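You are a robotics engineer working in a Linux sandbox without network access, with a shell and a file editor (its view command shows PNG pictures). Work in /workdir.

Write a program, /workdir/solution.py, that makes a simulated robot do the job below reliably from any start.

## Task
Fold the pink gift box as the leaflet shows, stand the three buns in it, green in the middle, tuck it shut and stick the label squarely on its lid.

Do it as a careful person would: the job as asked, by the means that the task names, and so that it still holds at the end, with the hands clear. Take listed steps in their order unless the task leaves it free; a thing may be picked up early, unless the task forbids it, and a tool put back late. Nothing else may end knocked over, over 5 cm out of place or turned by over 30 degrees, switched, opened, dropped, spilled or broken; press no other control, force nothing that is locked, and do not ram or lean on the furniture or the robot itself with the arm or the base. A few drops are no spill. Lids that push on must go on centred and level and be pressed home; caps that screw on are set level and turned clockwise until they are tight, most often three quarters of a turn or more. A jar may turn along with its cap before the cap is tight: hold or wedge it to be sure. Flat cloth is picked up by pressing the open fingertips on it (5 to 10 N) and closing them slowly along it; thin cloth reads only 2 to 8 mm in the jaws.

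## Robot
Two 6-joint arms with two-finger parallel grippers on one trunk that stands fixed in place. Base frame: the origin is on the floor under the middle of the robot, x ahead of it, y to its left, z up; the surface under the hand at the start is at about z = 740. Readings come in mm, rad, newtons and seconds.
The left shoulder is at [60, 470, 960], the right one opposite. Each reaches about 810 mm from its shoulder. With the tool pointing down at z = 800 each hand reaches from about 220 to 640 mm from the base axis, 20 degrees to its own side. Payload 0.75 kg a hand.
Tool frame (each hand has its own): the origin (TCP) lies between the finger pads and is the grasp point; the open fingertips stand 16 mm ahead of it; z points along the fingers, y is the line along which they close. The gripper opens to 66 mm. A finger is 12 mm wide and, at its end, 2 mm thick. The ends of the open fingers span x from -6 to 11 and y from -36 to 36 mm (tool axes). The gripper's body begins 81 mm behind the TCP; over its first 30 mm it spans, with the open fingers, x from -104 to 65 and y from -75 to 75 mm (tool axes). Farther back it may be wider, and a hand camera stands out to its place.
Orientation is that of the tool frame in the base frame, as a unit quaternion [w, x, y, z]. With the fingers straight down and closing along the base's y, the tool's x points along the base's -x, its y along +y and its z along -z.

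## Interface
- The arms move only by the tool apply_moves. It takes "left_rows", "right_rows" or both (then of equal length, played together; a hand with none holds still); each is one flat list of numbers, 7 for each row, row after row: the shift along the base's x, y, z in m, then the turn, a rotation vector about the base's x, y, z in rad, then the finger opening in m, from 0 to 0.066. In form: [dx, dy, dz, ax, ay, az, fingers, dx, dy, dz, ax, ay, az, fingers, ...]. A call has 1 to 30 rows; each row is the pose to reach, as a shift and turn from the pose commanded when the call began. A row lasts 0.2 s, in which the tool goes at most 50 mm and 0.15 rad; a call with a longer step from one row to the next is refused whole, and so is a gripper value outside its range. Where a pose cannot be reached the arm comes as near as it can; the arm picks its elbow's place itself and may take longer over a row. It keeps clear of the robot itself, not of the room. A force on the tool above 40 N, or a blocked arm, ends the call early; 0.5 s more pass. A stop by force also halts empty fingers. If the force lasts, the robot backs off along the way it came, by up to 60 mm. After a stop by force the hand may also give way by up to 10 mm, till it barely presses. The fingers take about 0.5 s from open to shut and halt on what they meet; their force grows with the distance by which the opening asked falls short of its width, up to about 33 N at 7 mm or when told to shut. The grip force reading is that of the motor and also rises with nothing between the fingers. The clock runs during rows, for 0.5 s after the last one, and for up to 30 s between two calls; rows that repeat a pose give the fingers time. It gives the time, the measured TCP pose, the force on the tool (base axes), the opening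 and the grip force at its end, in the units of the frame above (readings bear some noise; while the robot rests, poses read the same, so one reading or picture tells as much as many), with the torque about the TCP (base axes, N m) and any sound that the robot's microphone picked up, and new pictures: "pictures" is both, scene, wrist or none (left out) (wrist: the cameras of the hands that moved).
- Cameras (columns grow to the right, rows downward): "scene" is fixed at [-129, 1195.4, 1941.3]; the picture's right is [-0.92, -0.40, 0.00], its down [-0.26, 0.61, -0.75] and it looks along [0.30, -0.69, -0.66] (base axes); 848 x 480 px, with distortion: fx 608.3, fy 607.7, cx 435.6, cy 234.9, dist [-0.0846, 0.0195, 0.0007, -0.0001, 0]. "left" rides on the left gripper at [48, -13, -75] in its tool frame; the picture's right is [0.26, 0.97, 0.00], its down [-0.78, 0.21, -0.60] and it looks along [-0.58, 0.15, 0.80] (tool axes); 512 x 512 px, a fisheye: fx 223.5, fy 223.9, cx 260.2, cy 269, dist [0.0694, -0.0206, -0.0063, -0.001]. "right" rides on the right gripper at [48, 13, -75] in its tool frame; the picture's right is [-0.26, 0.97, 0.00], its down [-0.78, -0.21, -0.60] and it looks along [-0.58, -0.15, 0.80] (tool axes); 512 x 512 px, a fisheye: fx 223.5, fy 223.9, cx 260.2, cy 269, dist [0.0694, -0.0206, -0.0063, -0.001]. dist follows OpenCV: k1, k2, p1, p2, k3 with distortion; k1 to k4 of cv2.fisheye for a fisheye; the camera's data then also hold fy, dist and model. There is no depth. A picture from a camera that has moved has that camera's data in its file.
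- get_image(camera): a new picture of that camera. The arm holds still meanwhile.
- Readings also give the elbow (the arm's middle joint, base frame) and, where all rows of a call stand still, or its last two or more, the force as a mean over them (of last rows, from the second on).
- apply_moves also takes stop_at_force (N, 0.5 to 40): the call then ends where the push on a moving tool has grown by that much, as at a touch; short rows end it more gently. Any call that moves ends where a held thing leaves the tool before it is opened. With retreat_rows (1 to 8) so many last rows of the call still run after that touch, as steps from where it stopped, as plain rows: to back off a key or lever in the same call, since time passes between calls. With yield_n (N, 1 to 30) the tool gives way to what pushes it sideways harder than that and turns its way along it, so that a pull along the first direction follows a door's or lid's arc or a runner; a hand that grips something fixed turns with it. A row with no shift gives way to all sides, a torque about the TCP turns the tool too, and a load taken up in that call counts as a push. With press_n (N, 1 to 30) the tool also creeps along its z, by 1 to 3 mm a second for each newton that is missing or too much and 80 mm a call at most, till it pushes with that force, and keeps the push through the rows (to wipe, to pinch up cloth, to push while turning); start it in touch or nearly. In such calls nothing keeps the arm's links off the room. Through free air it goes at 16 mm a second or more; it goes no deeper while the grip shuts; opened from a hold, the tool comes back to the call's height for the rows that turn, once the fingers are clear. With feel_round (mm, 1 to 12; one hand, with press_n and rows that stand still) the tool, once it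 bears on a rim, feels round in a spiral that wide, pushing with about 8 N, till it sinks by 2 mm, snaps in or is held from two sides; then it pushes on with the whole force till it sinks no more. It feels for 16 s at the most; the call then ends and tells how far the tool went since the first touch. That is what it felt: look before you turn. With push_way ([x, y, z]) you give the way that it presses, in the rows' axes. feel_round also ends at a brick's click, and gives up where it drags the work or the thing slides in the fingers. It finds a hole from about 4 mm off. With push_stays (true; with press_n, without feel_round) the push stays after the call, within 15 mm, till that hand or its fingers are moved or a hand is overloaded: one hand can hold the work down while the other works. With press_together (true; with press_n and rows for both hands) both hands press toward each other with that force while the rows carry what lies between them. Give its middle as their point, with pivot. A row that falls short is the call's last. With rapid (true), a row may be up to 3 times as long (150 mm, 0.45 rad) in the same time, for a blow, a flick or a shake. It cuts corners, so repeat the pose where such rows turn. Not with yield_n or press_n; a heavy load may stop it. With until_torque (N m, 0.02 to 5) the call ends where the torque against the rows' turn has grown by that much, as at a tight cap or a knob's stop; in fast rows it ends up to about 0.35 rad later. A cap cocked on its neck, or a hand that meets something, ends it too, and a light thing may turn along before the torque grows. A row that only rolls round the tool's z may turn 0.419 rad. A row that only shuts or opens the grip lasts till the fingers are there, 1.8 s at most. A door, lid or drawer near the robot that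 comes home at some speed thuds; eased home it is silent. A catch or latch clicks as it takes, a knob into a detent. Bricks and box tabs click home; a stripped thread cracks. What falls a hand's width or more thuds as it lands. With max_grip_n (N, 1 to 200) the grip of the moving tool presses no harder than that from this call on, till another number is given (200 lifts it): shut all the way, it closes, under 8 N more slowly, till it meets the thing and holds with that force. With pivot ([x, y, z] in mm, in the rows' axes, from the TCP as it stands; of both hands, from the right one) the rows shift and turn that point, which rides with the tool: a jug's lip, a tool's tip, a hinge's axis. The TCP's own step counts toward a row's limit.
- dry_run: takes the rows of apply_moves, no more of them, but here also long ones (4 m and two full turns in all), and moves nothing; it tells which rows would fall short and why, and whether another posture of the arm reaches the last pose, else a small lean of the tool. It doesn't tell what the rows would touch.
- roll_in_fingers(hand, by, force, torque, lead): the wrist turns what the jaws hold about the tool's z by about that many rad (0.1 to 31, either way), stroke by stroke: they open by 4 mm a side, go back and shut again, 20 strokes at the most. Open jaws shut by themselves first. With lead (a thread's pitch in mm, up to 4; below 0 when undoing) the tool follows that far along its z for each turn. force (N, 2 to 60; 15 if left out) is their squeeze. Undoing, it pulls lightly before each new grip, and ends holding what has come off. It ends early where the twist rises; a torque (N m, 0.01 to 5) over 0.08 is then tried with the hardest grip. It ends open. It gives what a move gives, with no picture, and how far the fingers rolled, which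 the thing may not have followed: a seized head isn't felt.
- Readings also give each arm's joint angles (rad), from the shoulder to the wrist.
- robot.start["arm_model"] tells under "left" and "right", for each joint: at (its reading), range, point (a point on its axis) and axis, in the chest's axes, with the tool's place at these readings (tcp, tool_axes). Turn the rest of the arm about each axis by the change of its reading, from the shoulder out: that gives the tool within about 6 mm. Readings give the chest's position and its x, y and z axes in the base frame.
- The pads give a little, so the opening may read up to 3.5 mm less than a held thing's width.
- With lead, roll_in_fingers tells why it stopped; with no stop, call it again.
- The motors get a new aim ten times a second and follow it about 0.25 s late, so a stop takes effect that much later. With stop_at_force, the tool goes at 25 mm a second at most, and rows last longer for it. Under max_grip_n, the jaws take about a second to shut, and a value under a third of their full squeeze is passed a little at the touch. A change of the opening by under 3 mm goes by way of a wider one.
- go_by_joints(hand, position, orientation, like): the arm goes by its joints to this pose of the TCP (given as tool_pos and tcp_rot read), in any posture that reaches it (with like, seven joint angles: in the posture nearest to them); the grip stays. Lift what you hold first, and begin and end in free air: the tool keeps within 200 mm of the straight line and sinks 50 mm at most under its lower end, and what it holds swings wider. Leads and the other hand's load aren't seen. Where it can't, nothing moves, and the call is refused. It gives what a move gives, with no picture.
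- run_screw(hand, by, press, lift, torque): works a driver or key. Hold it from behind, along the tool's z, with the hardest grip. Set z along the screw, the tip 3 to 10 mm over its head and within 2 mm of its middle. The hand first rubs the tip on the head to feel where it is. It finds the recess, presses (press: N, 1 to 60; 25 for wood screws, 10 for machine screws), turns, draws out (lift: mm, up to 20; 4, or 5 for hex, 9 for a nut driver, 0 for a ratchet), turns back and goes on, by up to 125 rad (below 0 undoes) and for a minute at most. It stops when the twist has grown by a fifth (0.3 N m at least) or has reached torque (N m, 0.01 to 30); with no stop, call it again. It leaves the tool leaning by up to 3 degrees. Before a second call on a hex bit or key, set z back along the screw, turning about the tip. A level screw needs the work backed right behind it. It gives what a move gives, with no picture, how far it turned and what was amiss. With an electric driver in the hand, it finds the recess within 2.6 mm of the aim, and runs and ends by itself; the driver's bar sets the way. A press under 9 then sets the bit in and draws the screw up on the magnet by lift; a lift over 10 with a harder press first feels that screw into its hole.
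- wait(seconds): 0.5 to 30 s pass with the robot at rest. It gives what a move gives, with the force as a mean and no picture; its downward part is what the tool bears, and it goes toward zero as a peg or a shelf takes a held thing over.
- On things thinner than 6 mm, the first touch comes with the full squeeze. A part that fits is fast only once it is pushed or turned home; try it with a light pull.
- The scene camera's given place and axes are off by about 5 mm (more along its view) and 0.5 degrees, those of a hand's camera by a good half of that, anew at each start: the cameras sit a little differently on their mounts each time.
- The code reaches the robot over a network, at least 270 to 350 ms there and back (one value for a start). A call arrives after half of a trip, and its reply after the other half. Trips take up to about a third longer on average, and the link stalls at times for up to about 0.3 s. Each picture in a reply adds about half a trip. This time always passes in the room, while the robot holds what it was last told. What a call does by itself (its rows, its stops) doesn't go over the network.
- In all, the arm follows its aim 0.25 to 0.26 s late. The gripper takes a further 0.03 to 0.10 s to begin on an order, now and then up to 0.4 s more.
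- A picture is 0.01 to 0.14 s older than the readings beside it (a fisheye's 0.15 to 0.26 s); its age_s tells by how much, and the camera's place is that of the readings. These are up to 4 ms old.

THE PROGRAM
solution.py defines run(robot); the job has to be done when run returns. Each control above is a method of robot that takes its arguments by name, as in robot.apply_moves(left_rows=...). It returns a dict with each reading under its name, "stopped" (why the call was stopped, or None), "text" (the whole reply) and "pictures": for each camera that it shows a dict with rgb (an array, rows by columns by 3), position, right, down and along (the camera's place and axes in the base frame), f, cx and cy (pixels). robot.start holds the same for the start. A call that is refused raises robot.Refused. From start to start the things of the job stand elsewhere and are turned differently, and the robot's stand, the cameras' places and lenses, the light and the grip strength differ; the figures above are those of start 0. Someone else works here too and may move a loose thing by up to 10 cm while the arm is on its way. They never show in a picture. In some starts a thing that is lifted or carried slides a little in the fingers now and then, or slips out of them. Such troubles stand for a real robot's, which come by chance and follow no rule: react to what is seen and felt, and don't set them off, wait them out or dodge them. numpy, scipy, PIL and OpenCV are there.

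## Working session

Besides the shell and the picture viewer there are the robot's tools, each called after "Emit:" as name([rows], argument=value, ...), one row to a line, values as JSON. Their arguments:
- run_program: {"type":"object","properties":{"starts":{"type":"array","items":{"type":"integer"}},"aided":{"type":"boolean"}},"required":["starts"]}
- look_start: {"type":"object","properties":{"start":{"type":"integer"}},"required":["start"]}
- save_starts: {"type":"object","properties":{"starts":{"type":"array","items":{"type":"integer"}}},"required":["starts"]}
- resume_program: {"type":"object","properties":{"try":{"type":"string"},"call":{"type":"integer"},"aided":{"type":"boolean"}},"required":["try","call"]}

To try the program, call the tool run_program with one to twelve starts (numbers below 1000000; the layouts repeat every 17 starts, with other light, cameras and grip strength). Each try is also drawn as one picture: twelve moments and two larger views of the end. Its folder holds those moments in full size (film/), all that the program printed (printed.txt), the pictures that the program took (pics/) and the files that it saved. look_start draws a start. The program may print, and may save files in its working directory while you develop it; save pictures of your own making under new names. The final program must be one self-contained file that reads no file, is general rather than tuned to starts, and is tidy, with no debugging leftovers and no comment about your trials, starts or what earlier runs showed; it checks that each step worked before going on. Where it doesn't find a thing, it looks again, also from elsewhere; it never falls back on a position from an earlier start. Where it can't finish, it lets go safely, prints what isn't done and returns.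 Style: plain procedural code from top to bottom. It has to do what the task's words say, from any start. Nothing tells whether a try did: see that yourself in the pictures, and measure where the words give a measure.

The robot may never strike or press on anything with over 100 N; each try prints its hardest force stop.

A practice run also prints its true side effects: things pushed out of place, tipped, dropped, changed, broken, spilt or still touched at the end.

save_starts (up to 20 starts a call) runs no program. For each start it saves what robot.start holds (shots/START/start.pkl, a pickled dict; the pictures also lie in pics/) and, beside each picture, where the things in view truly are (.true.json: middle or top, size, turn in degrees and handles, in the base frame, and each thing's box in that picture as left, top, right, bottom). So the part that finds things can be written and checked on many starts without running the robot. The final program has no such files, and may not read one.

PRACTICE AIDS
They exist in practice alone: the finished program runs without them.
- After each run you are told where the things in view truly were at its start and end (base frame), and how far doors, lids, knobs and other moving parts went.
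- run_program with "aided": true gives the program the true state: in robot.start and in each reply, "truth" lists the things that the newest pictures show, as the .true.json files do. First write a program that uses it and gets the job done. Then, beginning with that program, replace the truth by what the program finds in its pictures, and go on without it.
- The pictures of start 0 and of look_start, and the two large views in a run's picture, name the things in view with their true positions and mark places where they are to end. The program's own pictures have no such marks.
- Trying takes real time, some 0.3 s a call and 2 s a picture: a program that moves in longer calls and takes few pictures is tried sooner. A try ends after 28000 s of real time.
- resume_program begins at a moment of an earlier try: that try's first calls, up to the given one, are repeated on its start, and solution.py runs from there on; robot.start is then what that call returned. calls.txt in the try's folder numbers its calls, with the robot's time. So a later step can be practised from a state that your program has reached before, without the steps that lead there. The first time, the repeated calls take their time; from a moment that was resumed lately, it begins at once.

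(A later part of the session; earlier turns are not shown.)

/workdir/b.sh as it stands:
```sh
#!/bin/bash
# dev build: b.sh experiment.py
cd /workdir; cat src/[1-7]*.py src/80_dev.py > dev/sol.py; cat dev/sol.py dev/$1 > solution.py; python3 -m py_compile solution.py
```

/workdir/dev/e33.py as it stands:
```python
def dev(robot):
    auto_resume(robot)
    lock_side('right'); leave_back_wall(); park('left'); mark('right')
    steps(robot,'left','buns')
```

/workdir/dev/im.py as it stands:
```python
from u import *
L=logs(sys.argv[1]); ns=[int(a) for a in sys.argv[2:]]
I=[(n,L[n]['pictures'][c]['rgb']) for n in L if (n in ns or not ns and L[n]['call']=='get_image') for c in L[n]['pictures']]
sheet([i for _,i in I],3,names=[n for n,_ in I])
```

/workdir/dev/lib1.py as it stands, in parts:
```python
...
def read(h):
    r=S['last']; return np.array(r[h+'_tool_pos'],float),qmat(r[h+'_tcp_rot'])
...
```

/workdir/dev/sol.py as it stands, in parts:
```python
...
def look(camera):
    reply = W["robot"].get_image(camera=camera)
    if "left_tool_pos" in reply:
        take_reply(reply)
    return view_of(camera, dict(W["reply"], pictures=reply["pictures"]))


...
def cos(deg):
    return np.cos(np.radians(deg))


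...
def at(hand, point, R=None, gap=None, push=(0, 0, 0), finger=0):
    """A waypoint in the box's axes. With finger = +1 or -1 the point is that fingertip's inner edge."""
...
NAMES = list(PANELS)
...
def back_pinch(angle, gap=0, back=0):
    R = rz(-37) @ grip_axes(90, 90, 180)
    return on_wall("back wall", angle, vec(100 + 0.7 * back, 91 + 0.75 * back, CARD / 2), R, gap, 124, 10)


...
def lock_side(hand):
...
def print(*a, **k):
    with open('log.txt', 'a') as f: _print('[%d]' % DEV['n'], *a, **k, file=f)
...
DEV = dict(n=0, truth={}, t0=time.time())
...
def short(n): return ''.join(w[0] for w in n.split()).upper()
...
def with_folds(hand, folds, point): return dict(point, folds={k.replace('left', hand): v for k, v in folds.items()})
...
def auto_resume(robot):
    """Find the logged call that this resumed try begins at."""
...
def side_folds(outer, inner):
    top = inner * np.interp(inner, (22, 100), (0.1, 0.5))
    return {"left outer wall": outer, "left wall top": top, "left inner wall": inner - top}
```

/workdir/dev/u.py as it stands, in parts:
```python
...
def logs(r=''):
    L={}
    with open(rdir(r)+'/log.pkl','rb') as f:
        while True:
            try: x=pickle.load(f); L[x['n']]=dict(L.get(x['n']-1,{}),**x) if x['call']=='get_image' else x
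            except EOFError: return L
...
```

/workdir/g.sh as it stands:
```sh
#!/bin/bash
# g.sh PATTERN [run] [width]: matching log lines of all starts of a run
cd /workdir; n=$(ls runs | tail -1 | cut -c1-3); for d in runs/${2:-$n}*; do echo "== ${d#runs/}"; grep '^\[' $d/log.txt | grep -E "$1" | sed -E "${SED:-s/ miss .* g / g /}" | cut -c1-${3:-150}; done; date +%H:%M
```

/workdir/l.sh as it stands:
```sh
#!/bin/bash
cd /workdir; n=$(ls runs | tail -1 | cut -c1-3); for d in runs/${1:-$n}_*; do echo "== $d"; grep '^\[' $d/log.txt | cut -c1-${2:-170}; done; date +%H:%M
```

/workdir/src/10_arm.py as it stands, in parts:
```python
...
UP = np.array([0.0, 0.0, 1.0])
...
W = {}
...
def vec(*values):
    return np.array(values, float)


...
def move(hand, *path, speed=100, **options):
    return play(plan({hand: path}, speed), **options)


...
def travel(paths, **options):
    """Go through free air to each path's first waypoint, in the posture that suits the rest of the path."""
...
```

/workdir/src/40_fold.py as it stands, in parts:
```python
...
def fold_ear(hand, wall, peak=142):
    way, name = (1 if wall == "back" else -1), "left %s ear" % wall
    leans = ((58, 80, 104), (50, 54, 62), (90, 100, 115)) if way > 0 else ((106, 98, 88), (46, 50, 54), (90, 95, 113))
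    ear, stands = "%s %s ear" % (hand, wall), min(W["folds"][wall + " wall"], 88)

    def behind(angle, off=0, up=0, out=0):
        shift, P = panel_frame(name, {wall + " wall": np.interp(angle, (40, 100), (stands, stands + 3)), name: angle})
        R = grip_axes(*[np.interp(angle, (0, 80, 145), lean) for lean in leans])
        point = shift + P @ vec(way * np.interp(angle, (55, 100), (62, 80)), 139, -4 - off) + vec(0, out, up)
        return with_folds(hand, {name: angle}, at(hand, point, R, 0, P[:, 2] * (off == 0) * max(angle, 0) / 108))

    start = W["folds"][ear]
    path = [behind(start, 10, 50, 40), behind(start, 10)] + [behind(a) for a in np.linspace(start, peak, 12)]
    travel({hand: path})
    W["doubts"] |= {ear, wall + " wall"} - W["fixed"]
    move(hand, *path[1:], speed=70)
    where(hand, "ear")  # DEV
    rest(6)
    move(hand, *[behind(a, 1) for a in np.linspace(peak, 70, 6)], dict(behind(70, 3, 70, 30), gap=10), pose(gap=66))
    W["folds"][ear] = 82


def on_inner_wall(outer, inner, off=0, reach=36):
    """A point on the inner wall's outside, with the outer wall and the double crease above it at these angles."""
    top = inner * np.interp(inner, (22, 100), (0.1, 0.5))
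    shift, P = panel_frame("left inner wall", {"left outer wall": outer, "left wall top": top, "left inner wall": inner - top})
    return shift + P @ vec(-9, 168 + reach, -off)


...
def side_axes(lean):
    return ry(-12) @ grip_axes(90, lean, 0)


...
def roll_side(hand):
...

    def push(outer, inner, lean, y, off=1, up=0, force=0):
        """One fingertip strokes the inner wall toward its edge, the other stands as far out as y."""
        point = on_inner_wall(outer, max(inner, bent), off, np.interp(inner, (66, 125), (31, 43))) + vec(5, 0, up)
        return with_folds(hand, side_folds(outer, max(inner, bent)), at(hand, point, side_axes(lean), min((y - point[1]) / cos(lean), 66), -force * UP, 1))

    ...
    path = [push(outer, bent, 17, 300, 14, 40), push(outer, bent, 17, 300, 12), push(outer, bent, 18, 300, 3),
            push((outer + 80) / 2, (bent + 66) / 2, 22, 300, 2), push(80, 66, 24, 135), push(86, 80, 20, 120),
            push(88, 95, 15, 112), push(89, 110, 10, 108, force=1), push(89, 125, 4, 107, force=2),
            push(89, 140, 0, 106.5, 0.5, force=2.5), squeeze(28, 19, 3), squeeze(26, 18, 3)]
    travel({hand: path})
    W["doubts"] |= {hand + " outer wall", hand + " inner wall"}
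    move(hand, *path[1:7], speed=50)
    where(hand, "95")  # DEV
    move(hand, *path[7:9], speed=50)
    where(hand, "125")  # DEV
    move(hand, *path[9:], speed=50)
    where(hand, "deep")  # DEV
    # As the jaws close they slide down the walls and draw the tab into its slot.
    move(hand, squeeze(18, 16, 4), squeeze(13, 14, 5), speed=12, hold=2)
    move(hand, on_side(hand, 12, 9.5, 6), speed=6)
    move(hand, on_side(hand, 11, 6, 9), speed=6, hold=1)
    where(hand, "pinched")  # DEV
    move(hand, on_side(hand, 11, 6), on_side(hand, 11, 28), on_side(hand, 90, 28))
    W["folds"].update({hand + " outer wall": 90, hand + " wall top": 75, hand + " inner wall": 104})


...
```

Emit:
resume_program(try="059_start3", call=154, aided=true)

```text
start 3: the program ran to its end; ended at 542 s after 35 calls; force stops 0; side effects: gift box back is still touched; gift box left back ear is still touched; picture: runs/060_start3/film.png
truly, at the start (base frame, mm): pink gift box middle [334.0, 21.0, 741.0], turned -113.0 degrees; purple cased bun middle [291.0, 332.0, 759.0], turned -121.0 degrees; green cased bun middle [414.0, 332.0, 759.0], turned -20.0 degrees; purple cased bun middle [573.0, 296.0, 759.0], turned 41.0 degrees; order label middle [417.0, -360.0, 815.0], turned -84.0 degrees; pink gift box back wall middle [408.0, -11.0, 741.0], turned to -0.0 degrees (shut 90.0, open 0.0); pink gift box right back ear middle [359.0, -123.0, 741.0], turned to 0.0 degrees (shut 90.0, open 0.0); pink gift box right outer wall middle [282.0, -101.0, 741.0], turned to -0.0 degrees (shut 90.0, open 0.0); pink gift box right wall top middle [270.0, -131.0, 741.0], turned to -0.0 degrees (shut 90.0, open 0.0); pink gift box front wall middle [260.0, 52.0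, 741.0], turned to 0.0 degrees (shut 90.0, open 0.0); pink gift box lid middle [481.0, -41.0, 741.0], turned to -0.0 degrees (shut 90.0, open 0.0); pink gift box right front ear middle [214.0, -61.0, 741.0], turned to -0.0 degrees (shut 90.0, open 0.0); pink gift box left inner wall middle [411.0, 202.0, 741.0], turned to -0.0 degrees (shut 90.0, open 0.0); pink gift box right lid wing middle [437.0, -146.0, 741.0], turned to 0.0 degrees (shut 90.0, open 0.0); pink gift box left front ear middle [309.0, 165.0, 741.0], turned to -0.0 degrees (shut 90.0, open 0.0); pink gift box right inner wall middle [257.0, -160.0, 741.0], turned to -0.0 degrees (shut 90.0, open 0.0)
truly, at the end (base frame, mm): pink gift box middle [370.0, 44.0, 743.0], turned -89.0 degrees; purple cased bun middle [291.0, 332.0, 759.0], turned -121.0 degrees; green cased bun middle [418.0, 391.0, 759.0], turned -11.0 degrees; purple cased bun middle [578.0, 392.0, 759.0], turned 41.0 degrees; order label middle [417.0, -360.0, 815.0], turned -84.0 degrees; pink gift box left back ear middle [421.0, 167.0, 769.0], turned to -0.8 degrees (shut 90.0, open 0.0); pink gift box left lid wing middle [423.0, 159.0, 850.0], turned to -1.0 degrees (shut 90.0, open 0.0); pink gift box left outer wall middle [368.0, 176.0, 742.0], turned to 0.9 degrees (shut 90.0, open 0.0); pink gift box right inner wall middle [371.0, -70.0, 808.0], turned to 71.0 degrees (shut 90.0, open 0.0); pink gift box right wall top middle [371.0, -96.0, 794.0], turned to 33.3 degrees (shut 90.0, open 0.0); pink gift box left wall top middle [368.0, 208.0, 742.0], turned to 0.9 degrees (shut 90.0, open 0.0); pink gift box right lid wing middle [424.0, -67.0, 853.0], turned to 0.8 degrees (shut 90.0, open 0.0); pink gift box back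 wall middle [422.0, 45.0, 772.0], turned to 88.9 degrees (shut 90.0, open 0.0); pink gift box lid middle [423.0, 46.0, 851.0], turned to -0.3 degrees (shut 90.0, open 0.0); pink gift box right front ear middle [339.0, -59.0, 774.0], turned to 83.5 degrees (shut 90.0, open 0.0); pink gift box left front ear middle [309.0, 165.0, 768.0], turned to -13.4 degrees (shut 90.0, open 0.0)
truly, parts that move: pink gift box back wall turns from 90 (shut) to 0 (open) degrees: -0 at the start, -0.1 to 143.7 on the way, 88.9 at the end; pink gift box right back ear turns from 90 (shut) to 0 (open) degrees: 0 at the start, -5.7 to 132.7 on the way, 85.4 at the end; pink gift box right outer wall turns from 90 (shut) to 0 (open) degrees: -0 at the start, -1 to 91.8 on the way, 51.2 at the end; pink gift box right wall top turns from 90 (shut) to 0 (open) degrees: -0 at the start, -0.4 to 61.4 on the way, 33.3 at the end; pink gift box front wall turns from 90 (shut) to 0 (open) degrees: 0 at the start, 0 to 149.2 on the way, 85 at the end; pink gift box lid turns from 90 (shut) to 0 (open) degrees: -0 at the start, -4.4 to -0 on the way, -0.3 at the end; pink gift box right front ear turns from 90 (shut) to 0 (open) degrees: -0 at the start, -29.9 to 142.2 on the way, 83.5 at the end; pink gift box left inner wall turns from 90 (shut) to 0 (open) degrees: -0 at the start, -0 to -0 on the way, -0 at the end
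lock_side:1530 < dev:2145 < run:2049 Trouble('the right tab has not clicked home')
```

```bash
cd /workdir && ./g.sh 'TROUBLE|Troub|Error|flip|drift|95 |125 |deep|pinched [rl].*(WT|IW)|tab |click|lifted [rl]|MARK' '' 130; cat dev/fake.py | head -40 | cut -c1-220
```

```text
== 060_start3
[156] 95 r g 49.2 | 368 45 741 h0 t0 BW=89 FW=87 RBE=90 RFE=90 RIW=59 ROW=90 RWT=32
[157] 125 r g 44.9 | 368 45 741 h0 t0 RIW=91 RWT=35
[158] deep r g 25.4 | 369 47 741 h0 t0 RIW=130 RWT=30
[162] pinched r g 8.2 | 369 45 742 h0 t0 RIW=120 RWT=60
[165] drift right [ 0.9 -1.8 -2. ] [4.6 1.7 9.8]
[168] 95 r g 49.5 | 368 45 743 h0 t1 RBE=88 RFE=88 RIW=75 ROW=80 RWT=33
[169] 125 r g 45.5 | 368 46 742 h0 t0 RIW=92 ROW=83 RWT=40
[170] deep r g 26.1 | 369 45 742 h0 t0 RFE=89 RIW=113 ROW=89 RWT=48
[173] pinched r g 8.6 | 368 43 742 h1 t0 RBE=90 RIW=120 ROW=90 RWT=60
[179] 95 r g 49.8 | 369 44 744 h0 t2 FW=85 LOW=2 RBE=88 RFE=88 RIW=77 ROW=78 RWT=34
[180] 125 r g 45.5 | 369 45 742 h0 t1 RIW=92 ROW=83 RWT=40
[181] deep r g 26.4 | 369 45 742 h0 t0 RFE=89 RIW=115 ROW=89 RWT=48
[184] pinched r g 8.6 | 368 43 742 h1 t0 RBE=90 RIW=118 ROW=90 RWT=61
[188] lock_side:1530 < dev:2145 < run:2049 Trouble('the right tab has not clicked home')
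07:22
"""Kinematic stand-in for checking rows, reach and clearances offline."""
import sys, importlib.util, pickle, numpy as np, os, geom
spec=importlib.util.spec_from_file_location('s','/workdir/solution.py'); s=importlib.util.module_from_spec(spec); spec.loader.exec_module(s)
PP={k:geom.panel_points(v[3]) for k,v in s.PANELS.items()}
class Fake:
    class Refused(Exception): pass
    def __init__(f,start=9):
        f.start=pickle.load(open(f'/workdir/shots/{start}/start.pkl','rb')); f.r=dict(f.start); f.t=0; f.rows=[]
    def get_image(f,camera): return f.r
    def wait(f,seconds): f.t+=seconds; return f.r
    def apply_moves(f,**k):
        r=dict(f.r)
        for h in s.HANDS:
            if h+'_rows' not in k: continue
            A=np.array(k[h+'_rows']).reshape(-1,7); B=np.r_[np.zeros((1,7)),A]
            for a,b in zip(B[:-1],B[1:]):
                assert s.norm(b[:3]-a[:3])<=0.05 and s.norm(s.turn_of(s.turn(b[3:6])@s.turn(a[3:6]).T))<=0.15,(h,a,b)
            q=s.W[h]['goal']; p,R=s.chain(h,q)[:2]; x,y,z,w=s.Rotation.from_matrix(R).as_quat()
            r[h+'_tool_pos']=p; r[h+'_tcp_rot']=[w,x,y,z]; r[h+'_joint angles']=np.insert(q,2,0); r[h+'_finger_gap']=max(A[-1,6]*1000,2)
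        f.t+=len(A)*0.2+0.85; r['time_s']=f.t; f.r=r; return r
WORLD={}; TRACE=[]; real_play=s.play; real_plan=s.plan; ROWF={}
def plan(paths,speed,begins=None):
    if begins: return real_plan(paths,speed,begins)
    T=real_plan(paths,speed); ROWF.clear()
    for h,path in paths.items():
        k0=0; f0=s.DEV.get('lastf',{}).get(h,{})
        for k,pt in enumerate(path):
            k1=len(real_plan({g:p[:k+1] for g,p in paths.items()},speed)[h]); f=pt.get('folds',{})
            for i in range(k0,k1): ROWF[id(T[h][i][0])]={a:v+(f0.get(a,v)-v)*(1-(i+1-k0)/(k1-k0)) for a,v in f.items()}
            k0=k1; f0=f
        s.DEV.setdefault('lastf',{})[h]=f0; s.DEV.setdefault('pinch',{})[h]=set(f0) in ({'back wall'},{'front wall'})
        if s.DEV['pinch'][h] and path[-1]['gap']==0: s.DEV['after']=f0
    return T
s.plan=plan
def play(tracks,hold=0,**o):
    W=s.W; worst={}
    def note(k,v,lim,row):
        if v<lim and v<worst.get(k,(1e9,))[0]: worst[k]=(v,row)
    n=max(len(t) for t in tracks.values())
    for i in range(n):
```

```bash
cd /workdir && cat > dev/e34.py <<'EOF'
def dev(robot):
    global where
    auto_resume(robot)
    w0=where
    def where(h,t=''):
        w0(h,t)
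        print({k:(v['centre'],v.get('now')) for k,v in DEV['truth'].items() if v['n']==DEV['n'] and k.startswith('right') and 'centre' in v})
        if t=='125':
            look('left'); look('right')
            for a in (86,83):
                move('left',dict(back_pinch(a), push=-6 * UP)); w0('right','bw%d'%a)
            raise Trouble
    lock_side('right')
EOF
./b.sh e34.py
```

```text
(no output)
```

Emit:
resume_program(try="059_start3", call=154, aided=true)

```text
start 3: the program ran to its end; ended at 460 s after 8 calls; force stops 0; side effects: gift box back is still touched; gift box left back ear is still touched; gift box right inner is still touched; picture: runs/061_start3/film.png
truly, at the start (base frame, mm): pink gift box middle [334.0, 21.0, 741.0], turned -113.0 degrees; purple cased bun middle [291.0, 332.0, 759.0], turned -121.0 degrees; green cased bun middle [414.0, 332.0, 759.0], turned -20.0 degrees; purple cased bun middle [573.0, 296.0, 759.0], turned 41.0 degrees; order label middle [417.0, -360.0, 815.0], turned -84.0 degrees; pink gift box back wall middle [408.0, -11.0, 741.0], turned to -0.0 degrees (shut 90.0, open 0.0); pink gift box right back ear middle [359.0, -123.0, 741.0], turned to 0.0 degrees (shut 90.0, open 0.0); pink gift box right outer wall middle [282.0, -101.0, 741.0], turned to -0.0 degrees (shut 90.0, open 0.0); pink gift box right wall top middle [270.0, -131.0, 741.0], turned to -0.0 degrees (shut 90.0, open 0.0); pink gift box front wall middle [260.0, 52.0, 741.0], turned to 0.0 degrees (shut 90.0, open 0.0); pink gift box lid middle [481.0, -41.0, 741.0], turned to -0.0 degrees (shut 90.0, open 0.0); pink gift box right front ear middle [214.0, -61.0, 741.0], turned to -0.0 degrees (shut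 90.0, open 0.0); pink gift box left inner wall middle [411.0, 202.0, 741.0], turned to -0.0 degrees (shut 90.0, open 0.0); pink gift box right lid wing middle [437.0, -146.0, 741.0], turned to 0.0 degrees (shut 90.0, open 0.0); pink gift box left front ear middle [309.0, 165.0, 741.0], turned to -0.0 degrees (shut 90.0, open 0.0); pink gift box right inner wall middle [257.0, -160.0, 741.0], turned to -0.0 degrees (shut 90.0, open 0.0)
truly, at the end (base frame, mm): pink gift box middle [368.0, 45.0, 741.0], turned -90.0 degrees; purple cased bun middle [291.0, 332.0, 759.0], turned -121.0 degrees; green cased bun middle [418.0, 391.0, 759.0], turned -11.0 degrees; purple cased bun middle [578.0, 392.0, 759.0], turned 41.0 degrees; pink gift box right inner wall middle [369.0, -32.0, 789.0], turned to 88.4 degrees (shut 90.0, open 0.0); pink gift box right wall top middle [369.0, -57.0, 802.0], turned to 36.7 degrees (shut 90.0, open 0.0); pink gift box right outer wall middle [369.0, -59.0, 771.0], turned to 89.1 degrees (shut 90.0, open 0.0); pink gift box right front ear middle [338.0, -55.0, 770.0], turned to 89.3 degrees (shut 90.0, open 0.0); pink gift box left back ear middle [423.0, 168.0, 769.0], turned to 0.7 degrees (shut 90.0, open 0.0); pink gift box left lid wing middle [435.0, 158.0, 849.0], turned to -1.1 degrees (shut 90.0, open 0.0); pink gift box right back ear middle [401.0, -55.0, 772.0], turned to 89.3 degrees (shut 90.0, open 0.0); pink gift box left outer wall middle [368.0, 178.0, 742.0], turned to 0.5 degrees (shut 90.0, open 0.0); pink gift box front wall middle [315.0, 45.0, 770.0], turned to 86.8 degrees (shut 90.0, open 0.0); pink gift box right lid wing middle [435.0, -68.0, 849.0], turned to 0.8 degrees (shut 90.0, open 0.0); pink gift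 box left wall top middle [368.0, 210.0, 742.0], turned to 1.0 degrees (shut 90.0, open 0.0); pink gift box back wall middle [424.0, 45.0, 770.0], turned to 82.2 degrees (shut 90.0, open 0.0)
truly, parts that move: pink gift box back wall turns from 90 (shut) to 0 (open) degrees: -0 at the start, -0 to 88.6 on the way, 82.2 at the end; pink gift box right back ear turns from 90 (shut) to 0 (open) degrees: 0 at the start, 0 to 90 on the way, 89.3 at the end; pink gift box right outer wall turns from 90 (shut) to 0 (open) degrees: -0 at the start, -0 to 90.4 on the way, 89.1 at the end; pink gift box right wall top turns from 90 (shut) to 0 (open) degrees: -0 at the start, -0 to 37.3 on the way, 36.7 at the end; pink gift box front wall turns from 90 (shut) to 0 (open) degrees: 0 at the start, 0 to 86.8 on the way, 86.8 at the end; pink gift box lid turns from 90 (shut) to 0 (open) degrees: -0 at the start, -0.3 to -0 on the way, -0.3 at the end; pink gift box right front ear turns from 90 (shut) to 0 (open) degrees: -0 at the start, -0 to 90 on the way, 89.3 at the end; pink gift box left inner wall turns from 90 (shut) to 0 (open) degrees: -0 at the start, -0 to -0 on the way, -0 at the end
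where:2154 < roll_side:1429 < lock_side:1521 < dev:2155 < run:2049 Trouble()
```

```bash
cd /workdir && ./l.sh | cut -c1-330; python3 dev/im.py 061 158 159
```

```text
== runs/061_start3
[153] resumed 059_start3 153
[156] 95 r miss 2.2 -0.5 2.5 F -3.0 5.3 2.6 g 49.2 | 368 45 741 h0 t0 BW=89 FW=87 RBE=90 RFE=90 RIW=59 ROW=90 RWT=32
[156] {'right inner wall': ([369.0, -26.0, 805.0], 58.8), 'right wall top': ([369.0, -56.0, 803.0], 31.7), 'right lid wing': ([423.0, -68.0, 850.0], 0.8), 'right front ea
[157] 125 r miss 0.6 0.5 -0.5 F -1.8 4.6 3.9 g 46.2 | 368 45 741 h0 t0 RIW=88 RWT=37
[157] {'right inner wall': ([369.0, -31.0, 789.0], 87.6), 'right wall top': ([369.0, -56.0, 802.0], 37.3), 'right lid wing': ([423.0, -68.0, 850.0], 0.8), 'right front ea
[160] bw86 r miss 0.1 0.8 -0.6 F -0.5 -0.3 1.9 g 46.2 | 368 45 741 h0 t0 BW=86 ROW=89
[161] bw83 r miss 0.0 0.2 -0.7 F -0.9 -0.1 2.4 g 46.2 | 368 45 741 h0 t0 BW=82
[161] where:2154 < roll_side:1429 < lock_side:1521 < dev:2155 < run:2049 Trouble()
[161] real 21
07:23
```

View /workdir/pics/a.png

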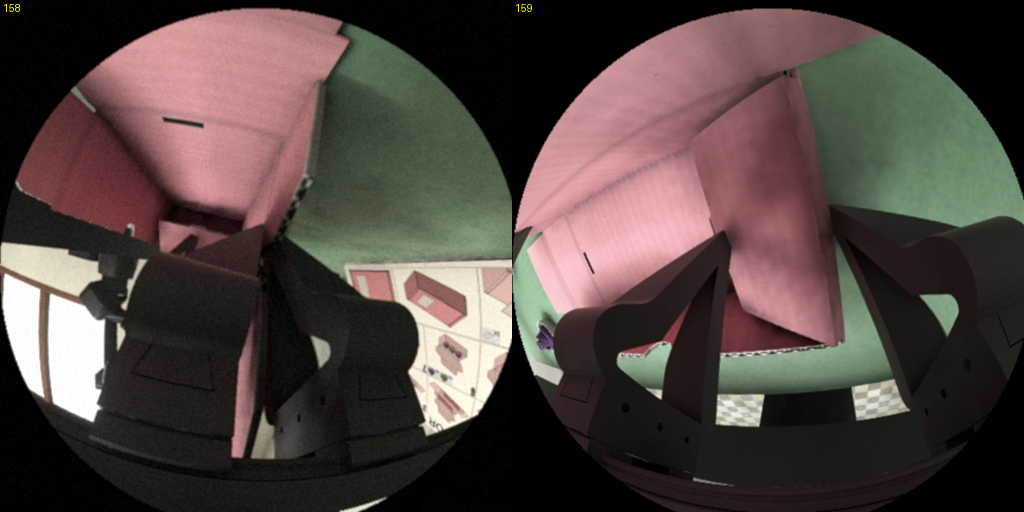

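```bash
cd /workdir && python3 - <<'EOF'
s=open('src/40_fold.py').read()
a=s.index('    def push(outer, inner, lean, y'); b=s.index('    travel({hand: path})\n    W["doubts"] |= {hand + " outer wall", hand + " inner wall"}\n    move(hand, *path[1:7]')
s=s[:a]+'''    def push(outer, inner, reach, lean, y, off=1, up=0, force=0):
        """One fingertip on the inner wall, the other as far out as y."""
        point = on_inner_wall(outer, max(inner, bent), off, reach) + vec(5, 0, up)
        gap = min((y - point[1]) / cos(lean), 66)
        return with_folds(hand, side_folds(outer, max(inner, bent)), at(hand, point, side_axes(lean), gap, (0, -force * cos(inner), -force), 1))

    def squeeze(gap, z, force, lean=-4):
        return at(hand, (-3, 106.5 - gap / 2, z), side_axes(lean), gap, -force * UP)

    # Pushed close to the double crease, the card bends at both of its lines and not only at the nearer one.
    path = [push(outer, bent, 22, 17, 300, 18, 50), push(outer, bent, 22, 17, 300, 14), push(outer, bent, 20, 20, 300, 4),
            push((outer + 82) / 2, bent, 18, 24, 300, 2), push(82, 48, 16, 24, 135), push(88, 70, 15, 22, 116, force=2.5),
            push(89, 95, 15, 16, 109, force=3.5), squeeze(24, 50, 4.5, 6), squeeze(24, 38, 4, 0), squeeze(24, 21, 3)]
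'''+s[b:]
s=s.replace('path[7:9]','path[7:8]').replace('path[9:], speed=50','path[8:], speed=50').replace('squeeze(18, 16, 4), squeeze(13, 14, 5)','squeeze(18, 18, 4), squeeze(13, 15, 5)')
open('src/40_fold.py','w').write(s)
s=open('dev/fake.py').read()
s=s.replace("    def apply_moves(f,**k):","""    def go_by_joints(f,hand,position,orientation,like):
        s.W[hand]['goal']=np.delete(like,2); return f.apply_moves(**{hand+'_rows':[0]*6+[s.W[hand]['gap']/1000]})
    def apply_moves(f,**k):""")
open('dev/fake.py','w').write(s)
EOF
./b.sh e33.py
```

```text
(no output)
```

Emit:
resume_program(try="059_start3", call=154, aided=true)

```text
start 3: the program ran to its end; ended at 776 s after 115 calls; force stops 0; side effects: gift box front is still touched; picture: runs/062_start3/film.png
truly, at the start (base frame, mm): pink gift box middle [334.0, 21.0, 741.0], turned -113.0 degrees; purple cased bun middle [291.0, 332.0, 759.0], turned -121.0 degrees; green cased bun middle [414.0, 332.0, 759.0], turned -20.0 degrees; purple cased bun middle [573.0, 296.0, 759.0], turned 41.0 degrees; order label middle [417.0, -360.0, 815.0], turned -84.0 degrees; pink gift box back wall middle [408.0, -11.0, 741.0], turned to -0.0 degrees (shut 90.0, open 0.0); pink gift box right back ear middle [359.0, -123.0, 741.0], turned to 0.0 degrees (shut 90.0, open 0.0); pink gift box right outer wall middle [282.0, -101.0, 741.0], turned to -0.0 degrees (shut 90.0, open 0.0); pink gift box right wall top middle [270.0, -131.0, 741.0], turned to -0.0 degrees (shut 90.0, open 0.0); pink gift box front wall middle [260.0, 52.0, 741.0], turned to 0.0 degrees (shut 90.0, open 0.0); pink gift box lid middle [481.0, -41.0, 741.0], turned to -0.0 degrees (shut 90.0, open 0.0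); pink gift box right front ear middle [214.0, -61.0, 741.0], turned to -0.0 degrees (shut 90.0, open 0.0); pink gift box left inner wall middle [411.0, 202.0, 741.0], turned to -0.0 degrees (shut 90.0, open 0.0); pink gift box right lid wing middle [437.0, -146.0, 741.0], turned to 0.0 degrees (shut 90.0, open 0.0); pink gift box left front ear middle [309.0, 165.0, 741.0], turned to -0.0 degrees (shut 90.0, open 0.0); pink gift box right inner wall middle [257.0, -160.0, 741.0], turned to -0.0 degrees (shut 90.0, open 0.0)
truly, at the end (base frame, mm): pink gift box middle [382.0, -132.0, 741.0], turned -87.0 degrees; purple cased bun middle [291.0, 332.0, 759.0], turned -121.0 degrees; green cased bun middle [418.0, 391.0, 759.0], turned -11.0 degrees; purple cased bun middle [578.0, 392.0, 759.0], turned 41.0 degrees; order label middle [417.0, -360.0, 815.0], turned -84.0 degrees; pink gift box front wall middle [330.0, -135.0, 770.0], turned to 89.4 degrees (shut 90.0, open 0.0); pink gift box back wall middle [433.0, -130.0, 771.0], turned to 89.9 degrees (shut 90.0, open 0.0); pink gift box left front ear middle [347.0, -33.0, 769.0], turned to 86.0 degrees (shut 90.0, open 0.0); pink gift box left back ear middle [406.0, -28.0, 769.0], turned to 82.2 degrees (shut 90.0, open 0.0); pink gift box left outer wall middle [375.0, -3.0, 754.0], turned to 24.4 degrees (shut 90.0, open 0.0); pink gift box lid middle [434.0, -130.0, 849.0], turned to -0.1 degrees (shut 90.0, open 0.0); pink gift box left inner wall middle [375.0, 6.0, 792.0], turned to 59.1 degrees (shut 90.0, open 0.0); pink gift box left wall top middle [374.0, 24.0, 769.0], turned to 50.7 degrees (shut 90.0, open 0.0); pink gift box right inner wall middle [387.0, -229.0, 771.0], turned to 89.9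 degrees (shut 90.0, open 0.0); pink gift box right front ear middle [358.0, -234.0, 769.0], turned to 89.4 degrees (shut 90.0, open 0.0); pink gift box left lid wing middle [428.0, -17.0, 850.0], turned to -0.9 degrees (shut 90.0, open 0.0)
truly, parts that move: pink gift box back wall turns from 90 (shut) to 0 (open) degrees: -0 at the start, -0 to 89.9 on the way, 89.9 at the end; pink gift box right back ear turns from 90 (shut) to 0 (open) degrees: 0 at the start, 0 to 90.1 on the way, 89.4 at the end; pink gift box right outer wall turns from 90 (shut) to 0 (open) degrees: -0 at the start, -0 to 90.4 on the way, 89.5 at the end; pink gift box right wall top turns from 90 (shut) to 0 (open) degrees: -0 at the start, -0 to 91 on the way, 89.5 at the end; pink gift box front wall turns from 90 (shut) to 0 (open) degrees: 0 at the start, 0 to 89.4 on the way, 89.4 at the end; pink gift box lid turns from 90 (shut) to 0 (open) degrees: -0 at the start, -0.3 to -0 on the way, -0.1 at the end; pink gift box right front ear turns from 90 (shut) to 0 (open) degrees: -0 at the start, -0 to 90.3 on the way, 89.4 at the end; pink gift box left inner wall turns from 90 (shut) to 0 (open) degrees: -0 at the start, -0 to 110.1 on the way, 59.1 at the end
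lock_side:1531 < fold_side:1493 < <lambda>:2009 < steps:2120 < dev:2147 < run:2050 Trouble('the left tab has not clicked home')
```

```bash
cd /workdir && ./g.sh 'TROUBLE|Troub|Error|flip|drift|\] 95 |\] 125 |deep|pinched [rl].*(WT|IW)|tab |click|lifted [rl]|MARK' '' 130
```

```text
== 062_start3
[156] 95 r g 25.1 | 368 45 741 h0 t0 BW=89 FW=87 RBE=90 RFE=90 RIW=52 ROW=90 RWT=52
[157] 125 r g 24.8 | 368 45 741 h0 t0 ROW=87 RWT=86
[158] deep r g 22.8 | 368 46 741 h0 t0 RIW=73 ROW=90 RWT=89
[161] apply_moves {'heard': 'click'}
[162] pinched r g 8.6 | 369 45 742 h1 t0 RIW=98 RWT=83
[165] drift right [ 0.1 -0.7 -2.2] [-7.3 -3.2  2.2]
[166] tab r g 0.0 | 370 46 742 h1 t0 RIW=88 RWT=91
[170] flip left [-1.   0.6 -0.4 -0.1 -1.2 -0.1] [ 2.7 -0.1  0.1] 484.0
[171] drift left [-0.   1.  -2.5] [ 5.7 -1.5 -0.2]
[171] MARK right call 171 t 487.7 real 52
[179] flip right [-0.2 -1.   0.9 -2.8 -0.4  1.5] [ 0.3 -2.8  2.4] 505.8
[180] drift right [-0.  -1.2  0.2] [-0.5 -1.3  5.2]
[200] flip left [-0.5  1.  -0.9 -1.7  0.4  1.5] [ 2.5  0.2 -2.6] 568.9
[201] drift left [ 0.4  0.7 -0.3] [1.1 2.9 2.2]
[205] MARK left_ears call 205 t 585.3 real 143
[207] flip left [-0.   0.8  1.3  0.9 -0.6 -1.2] [-3.8  3.8 -6.8] 591.5
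[208] drift left [0.1 0.8 0.2] [ 2.7 -2.7 -2.1]
[210] lifted l g 30.7 | 371 -47 741 h0 t0 LFE=90 LOW=90 LWT=38
[214] MARK left_lifted call 214 t 610.3 real 174
[217] 95 l g 25.7 | 371 -47 741 h0 t0 LBE=90 LIW=41 LWT=57
[218] 125 l g 24.4 | 371 -47 741 h0 t0 LIW=46 LOW=87 LWT=86
[219] deep l g 24.4 | 371 -47 741 h0 t0 LIW=63 LOW=89 LWT=97
[224] pinched l g 8.2 | 371 -46 741 h0 t0 LIW=110 LWT=70
[227] drift left [-1.4  0.5 -2.2] [ 3.8  8.4 -1.1]
[228] tab l g 0.0 | 371 -46 741 h0 t0 LBE=85 LFE=87 LIW=68 LOW=49 LWT=53
[234] 95 l g 25.7 | 369 -76 741 h-2 t0 LOW=53 LWT=52
[235] 125 l g 23.4 | 372 -82 741 h-1 t0 LFE=84 LIW=59 LOW=51 LWT=60
[236] deep l g 22.4 | 378 -94 741 h-1 t0 LIW=41 LOW=49 LWT=77
[239] pinched l g 6.9 | 378 -95 742 h2 t0 FW=89 LBE=87 LFE=87 LIW=103 LOW=-0 LWT=81 RIW=90
[245] 95 l g 26.1 | 380 -118 741 h3 t0 LBE=82 LFE=86 LIW=70 LOW=23 LWT=60
[246] 125 l g 24.1 | 381 -120 741 h3 t0 LBE=84 LIW=76 LOW=19 LWT=66
[247] deep l g 24.1 | 383 -129 741 h3 t0 BW=90 LBE=86 LIW=87 LOW=5 LWT=74
[250] pinched l g 5.9 | 381 -127 741 h3 t0 LIW=89 LOW=1 LWT=77
[260] tab l g 0.0 | 381 -127 741 h3 t0 LBE=82 LIW=71 LOW=10 LWT=60
[268] lock_side:1531 < fold_side:1493 < <lambda>:2009 < steps:2120 < dev:2147 < run:2050 Trouble('the left tab has not clicked hom
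07:30
```

```bash
cd /workdir && grep '^\[' runs/062_start3/log.txt | awk -F'[][]' '$2>=219 && $2<=233' | cut -c1-140; cd dev; python3 - <<'EOF'
from u import *
for r,a,b in (('062',158,164),('062',219,227)):
  L=logs(r)
  for n in range(a,b):
    x=L[n]; h='right' if n<200 else 'left'
    print(n,x['call'][:3],x[h+'_finger_gap'],x['arms'][h]['gap'],x['arms'][h]['push'][2],[(t['name'][14:],t['now']) for t in x.get('truth',[]) if h in t['name'] and 'wall' in t['name']])
EOF
```

```text
[219] deep l miss -0.7 -0.2 0.2 F -2.1 2.4 5.5 g 24.4 | 371 -47 741 h0 t0 LIW=63 LOW=89 LWT=97
[220] apply_moves {'stopped': 'stopped in row 6 (left hand): the held thing left the tool; the commanded pose is now the measured one', 'sto
[221] apply_moves {'stopped': 'stopped in row 1 (left hand): the held thing left the tool; the commanded pose is now the measured one', 'sto
[224] pinched l miss -2.8 1.3 -1.6 F -2.4 1.2 16.0 g 8.2 | 371 -46 741 h0 t0 LIW=110 LWT=70
[226] see l 1 q0.83 [373 -46  -1] err [-0.8 -0.  -0.2] s1.0 LOW=92/90~1 LIW=111/109~3
[227] drift left [-1.4  0.5 -2.2] [ 3.8  8.4 -1.1]
[228] tab l miss 0.2 1.0 -0.0 F -0.8 0.7 14.8 g 0.0 | 371 -46 741 h0 t0 LBE=85 LFE=87 LIW=68 LOW=49 LWT=53
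[230] see l 1 q0.75 [373 -49  -1] err [-1.6  0.3 -0.5] s0.6 LOW=52/nan~1 LIW=37/64~4
[232] see l 2 q0.81 [373 -49  -1] err [-1.3  0.  -0.4] s0.5 LOW=51/nan~1 LIW=37/64~4
158 app 22.8 24.0 -3.0 [('right inner wall', 72.7), ('right outer wall', 90.4), ('right wall top', 89.2)]
159 app 12.5 13.0 -5.0 [('right inner wall', 101.5), ('right outer wall', 89.6), ('right wall top', 77.6)]
160 app 12.5 13.0 -5.0 [('right inner wall', 101.4), ('right outer wall', 89.6), ('right wall top', 77.8)]
161 app 9.9 9.5 -6.0 [('right outer wall', 89.6), ('right inner wall', 97.6), ('right wall top', 82.8)]
162 app 8.6 6.0 -9.0 [('right outer wall', 90.0), ('right inner wall', 97.6), ('right wall top', 82.9)]
163 app 27.4 28.0 0.0 [('right wall top', 82.5), ('right inner wall', 96.8), ('right outer wall', 89.5)]
219 app 24.4 24.0 -3.0 [('left inner wall', 63.4), ('left outer wall', 89.0), ('left wall top', 97.1)]
220 app 14.5 13.0 -5.0 [('left inner wall', 101.8), ('left outer wall', 89.4), ('left wall top', 71.7)]
221 app 12.5 13.0 -5.0 [('left inner wall', 109.2), ('left outer wall', 89.9), ('left wall top', 69.4)]
222 app 12.5 13.0 -5.0 [('left inner wall', 109.2), ('left outer wall', 89.9), ('left wall top', 69.4)]
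223 app 10.2 9.5 -6.0 [('left outer wall', 89.9), ('left inner wall', 109.4), ('left wall top', 69.4)]
224 app 8.2 6.0 -9.0 [('left outer wall', 90.0), ('left inner wall', 110.1), ('left wall top', 70.0)]
225 app 28.4 28.0 0.0 [('left wall top', 69.4), ('left inner wall', 109.2), ('left outer wall', 89.8)]
226 get 28.4 28.0 0.0 [('left wall top', 69.4), ('left inner wall', 109.2), ('left outer wall', 89.8)]
```

```bash
cd /workdir/dev; cat > tr.py <<'EOF'
"""tr.py RUN a b NAMES: true angles per call"""
from u import *
L=logs(sys.argv[1]); last={}
for n in range(int(sys.argv[2]),int(sys.argv[3])+1):
    if n not in L: continue
    T={short(t['name'][14:]):t['now'] for t in L[n].get('truth',[]) if 'now' in t}
    ch={k:v for k,v in T.items() if k in sys.argv[4:] and abs(v-last.get(k,-99))>0.6}; last.update(ch)
    if ch: print(n,' '.join('%s=%.1f'%kv for kv in sorted(ch.items())),end='; ')
EOF
python3 tr.py 062 162 239 FW BW RWT LWT LFE LBE; echo; python3 tr.py 059_start1 164 219 FW BW RWT LWT;  echo; python3 tr.py 059_start6 180 243 FW BW RWT LWT; echo; python3 tr.py 059_start8 216 283 FW BW RWT LWT
```

```text
162 BW=88.7 FW=86.7 LBE=-0.4 LWT=1.0 RWT=82.9; 166 RWT=90.9; 171 LFE=-13.5; 176 RWT=89.9; 188 LWT=0.3; 189 LWT=1.4; 190 LWT=0.3; 195 LBE=140.3; 197 LBE=82.2; 202 FW=85.9 LFE=145.0; 203 LFE=146.3; 204 LFE=86.1; 209 LFE=90.1 LWT=38.0; 211 LWT=18.9; 217 LBE=89.6 LWT=56.8; 218 LFE=89.0 LWT=86.5; 219 LWT=97.1; 220 LWT=71.7; 221 LWT=69.4; 227 LFE=86.2 LWT=49.5; 228 LBE=84.8 LFE=87.0 LWT=53.1; 229 LFE=86.1 LWT=50.3; 234 LBE=85.4 LWT=51.8; 235 FW=86.7 LFE=84.5 LWT=60.4; 236 LBE=84.8 LWT=77.1; 237 FW=87.7 LBE=84.1 LFE=83.1 LWT=87.9; 238 BW=89.5 FW=89.4 LBE=85.5 LFE=85.4 LWT=78.7; 239 LBE=87.3 LFE=87.3 LWT=80.7; 
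164 BW=87.9 LWT=0.8 RWT=81.8; 168 RWT=92.9; 170 FW=87.3; 174 RWT=93.7; 176 RWT=92.8; 190 LWT=-0.4; 205 LWT=40.8; 207 LWT=20.6; 210 LWT=98.1; 211 LWT=73.9; 212 LWT=78.4; 214 LWT=81.3; 218 LWT=82.4; 
180 BW=88.8 LWT=0.2 RWT=80.6; 183 RWT=93.6; 185 FW=86.2; 200 RWT=94.3; 202 RWT=93.3; 214 LWT=1.2; 215 LWT=0.3; 225 FW=85.6; 230 LWT=38.1; 232 LWT=19.0; 235 LWT=97.4; 236 LWT=72.7; 237 LWT=68.9; 238 LWT=81.3; 242 LWT=87.8; 
216 BW=88.9 FW=87.3 LWT=0.4 RWT=83.4; 220 RWT=86.7; 238 RWT=87.6; 239 RWT=86.8; 250 LWT=-0.3; 251 LWT=0.5; 252 LWT=-0.4; 267 LWT=39.6; 269 LWT=19.9; 272 LWT=98.0; 273 LWT=70.9; 274 LWT=77.7; 275 LWT=78.6; 276 LWT=81.7; 282 LWT=94.4; 
```

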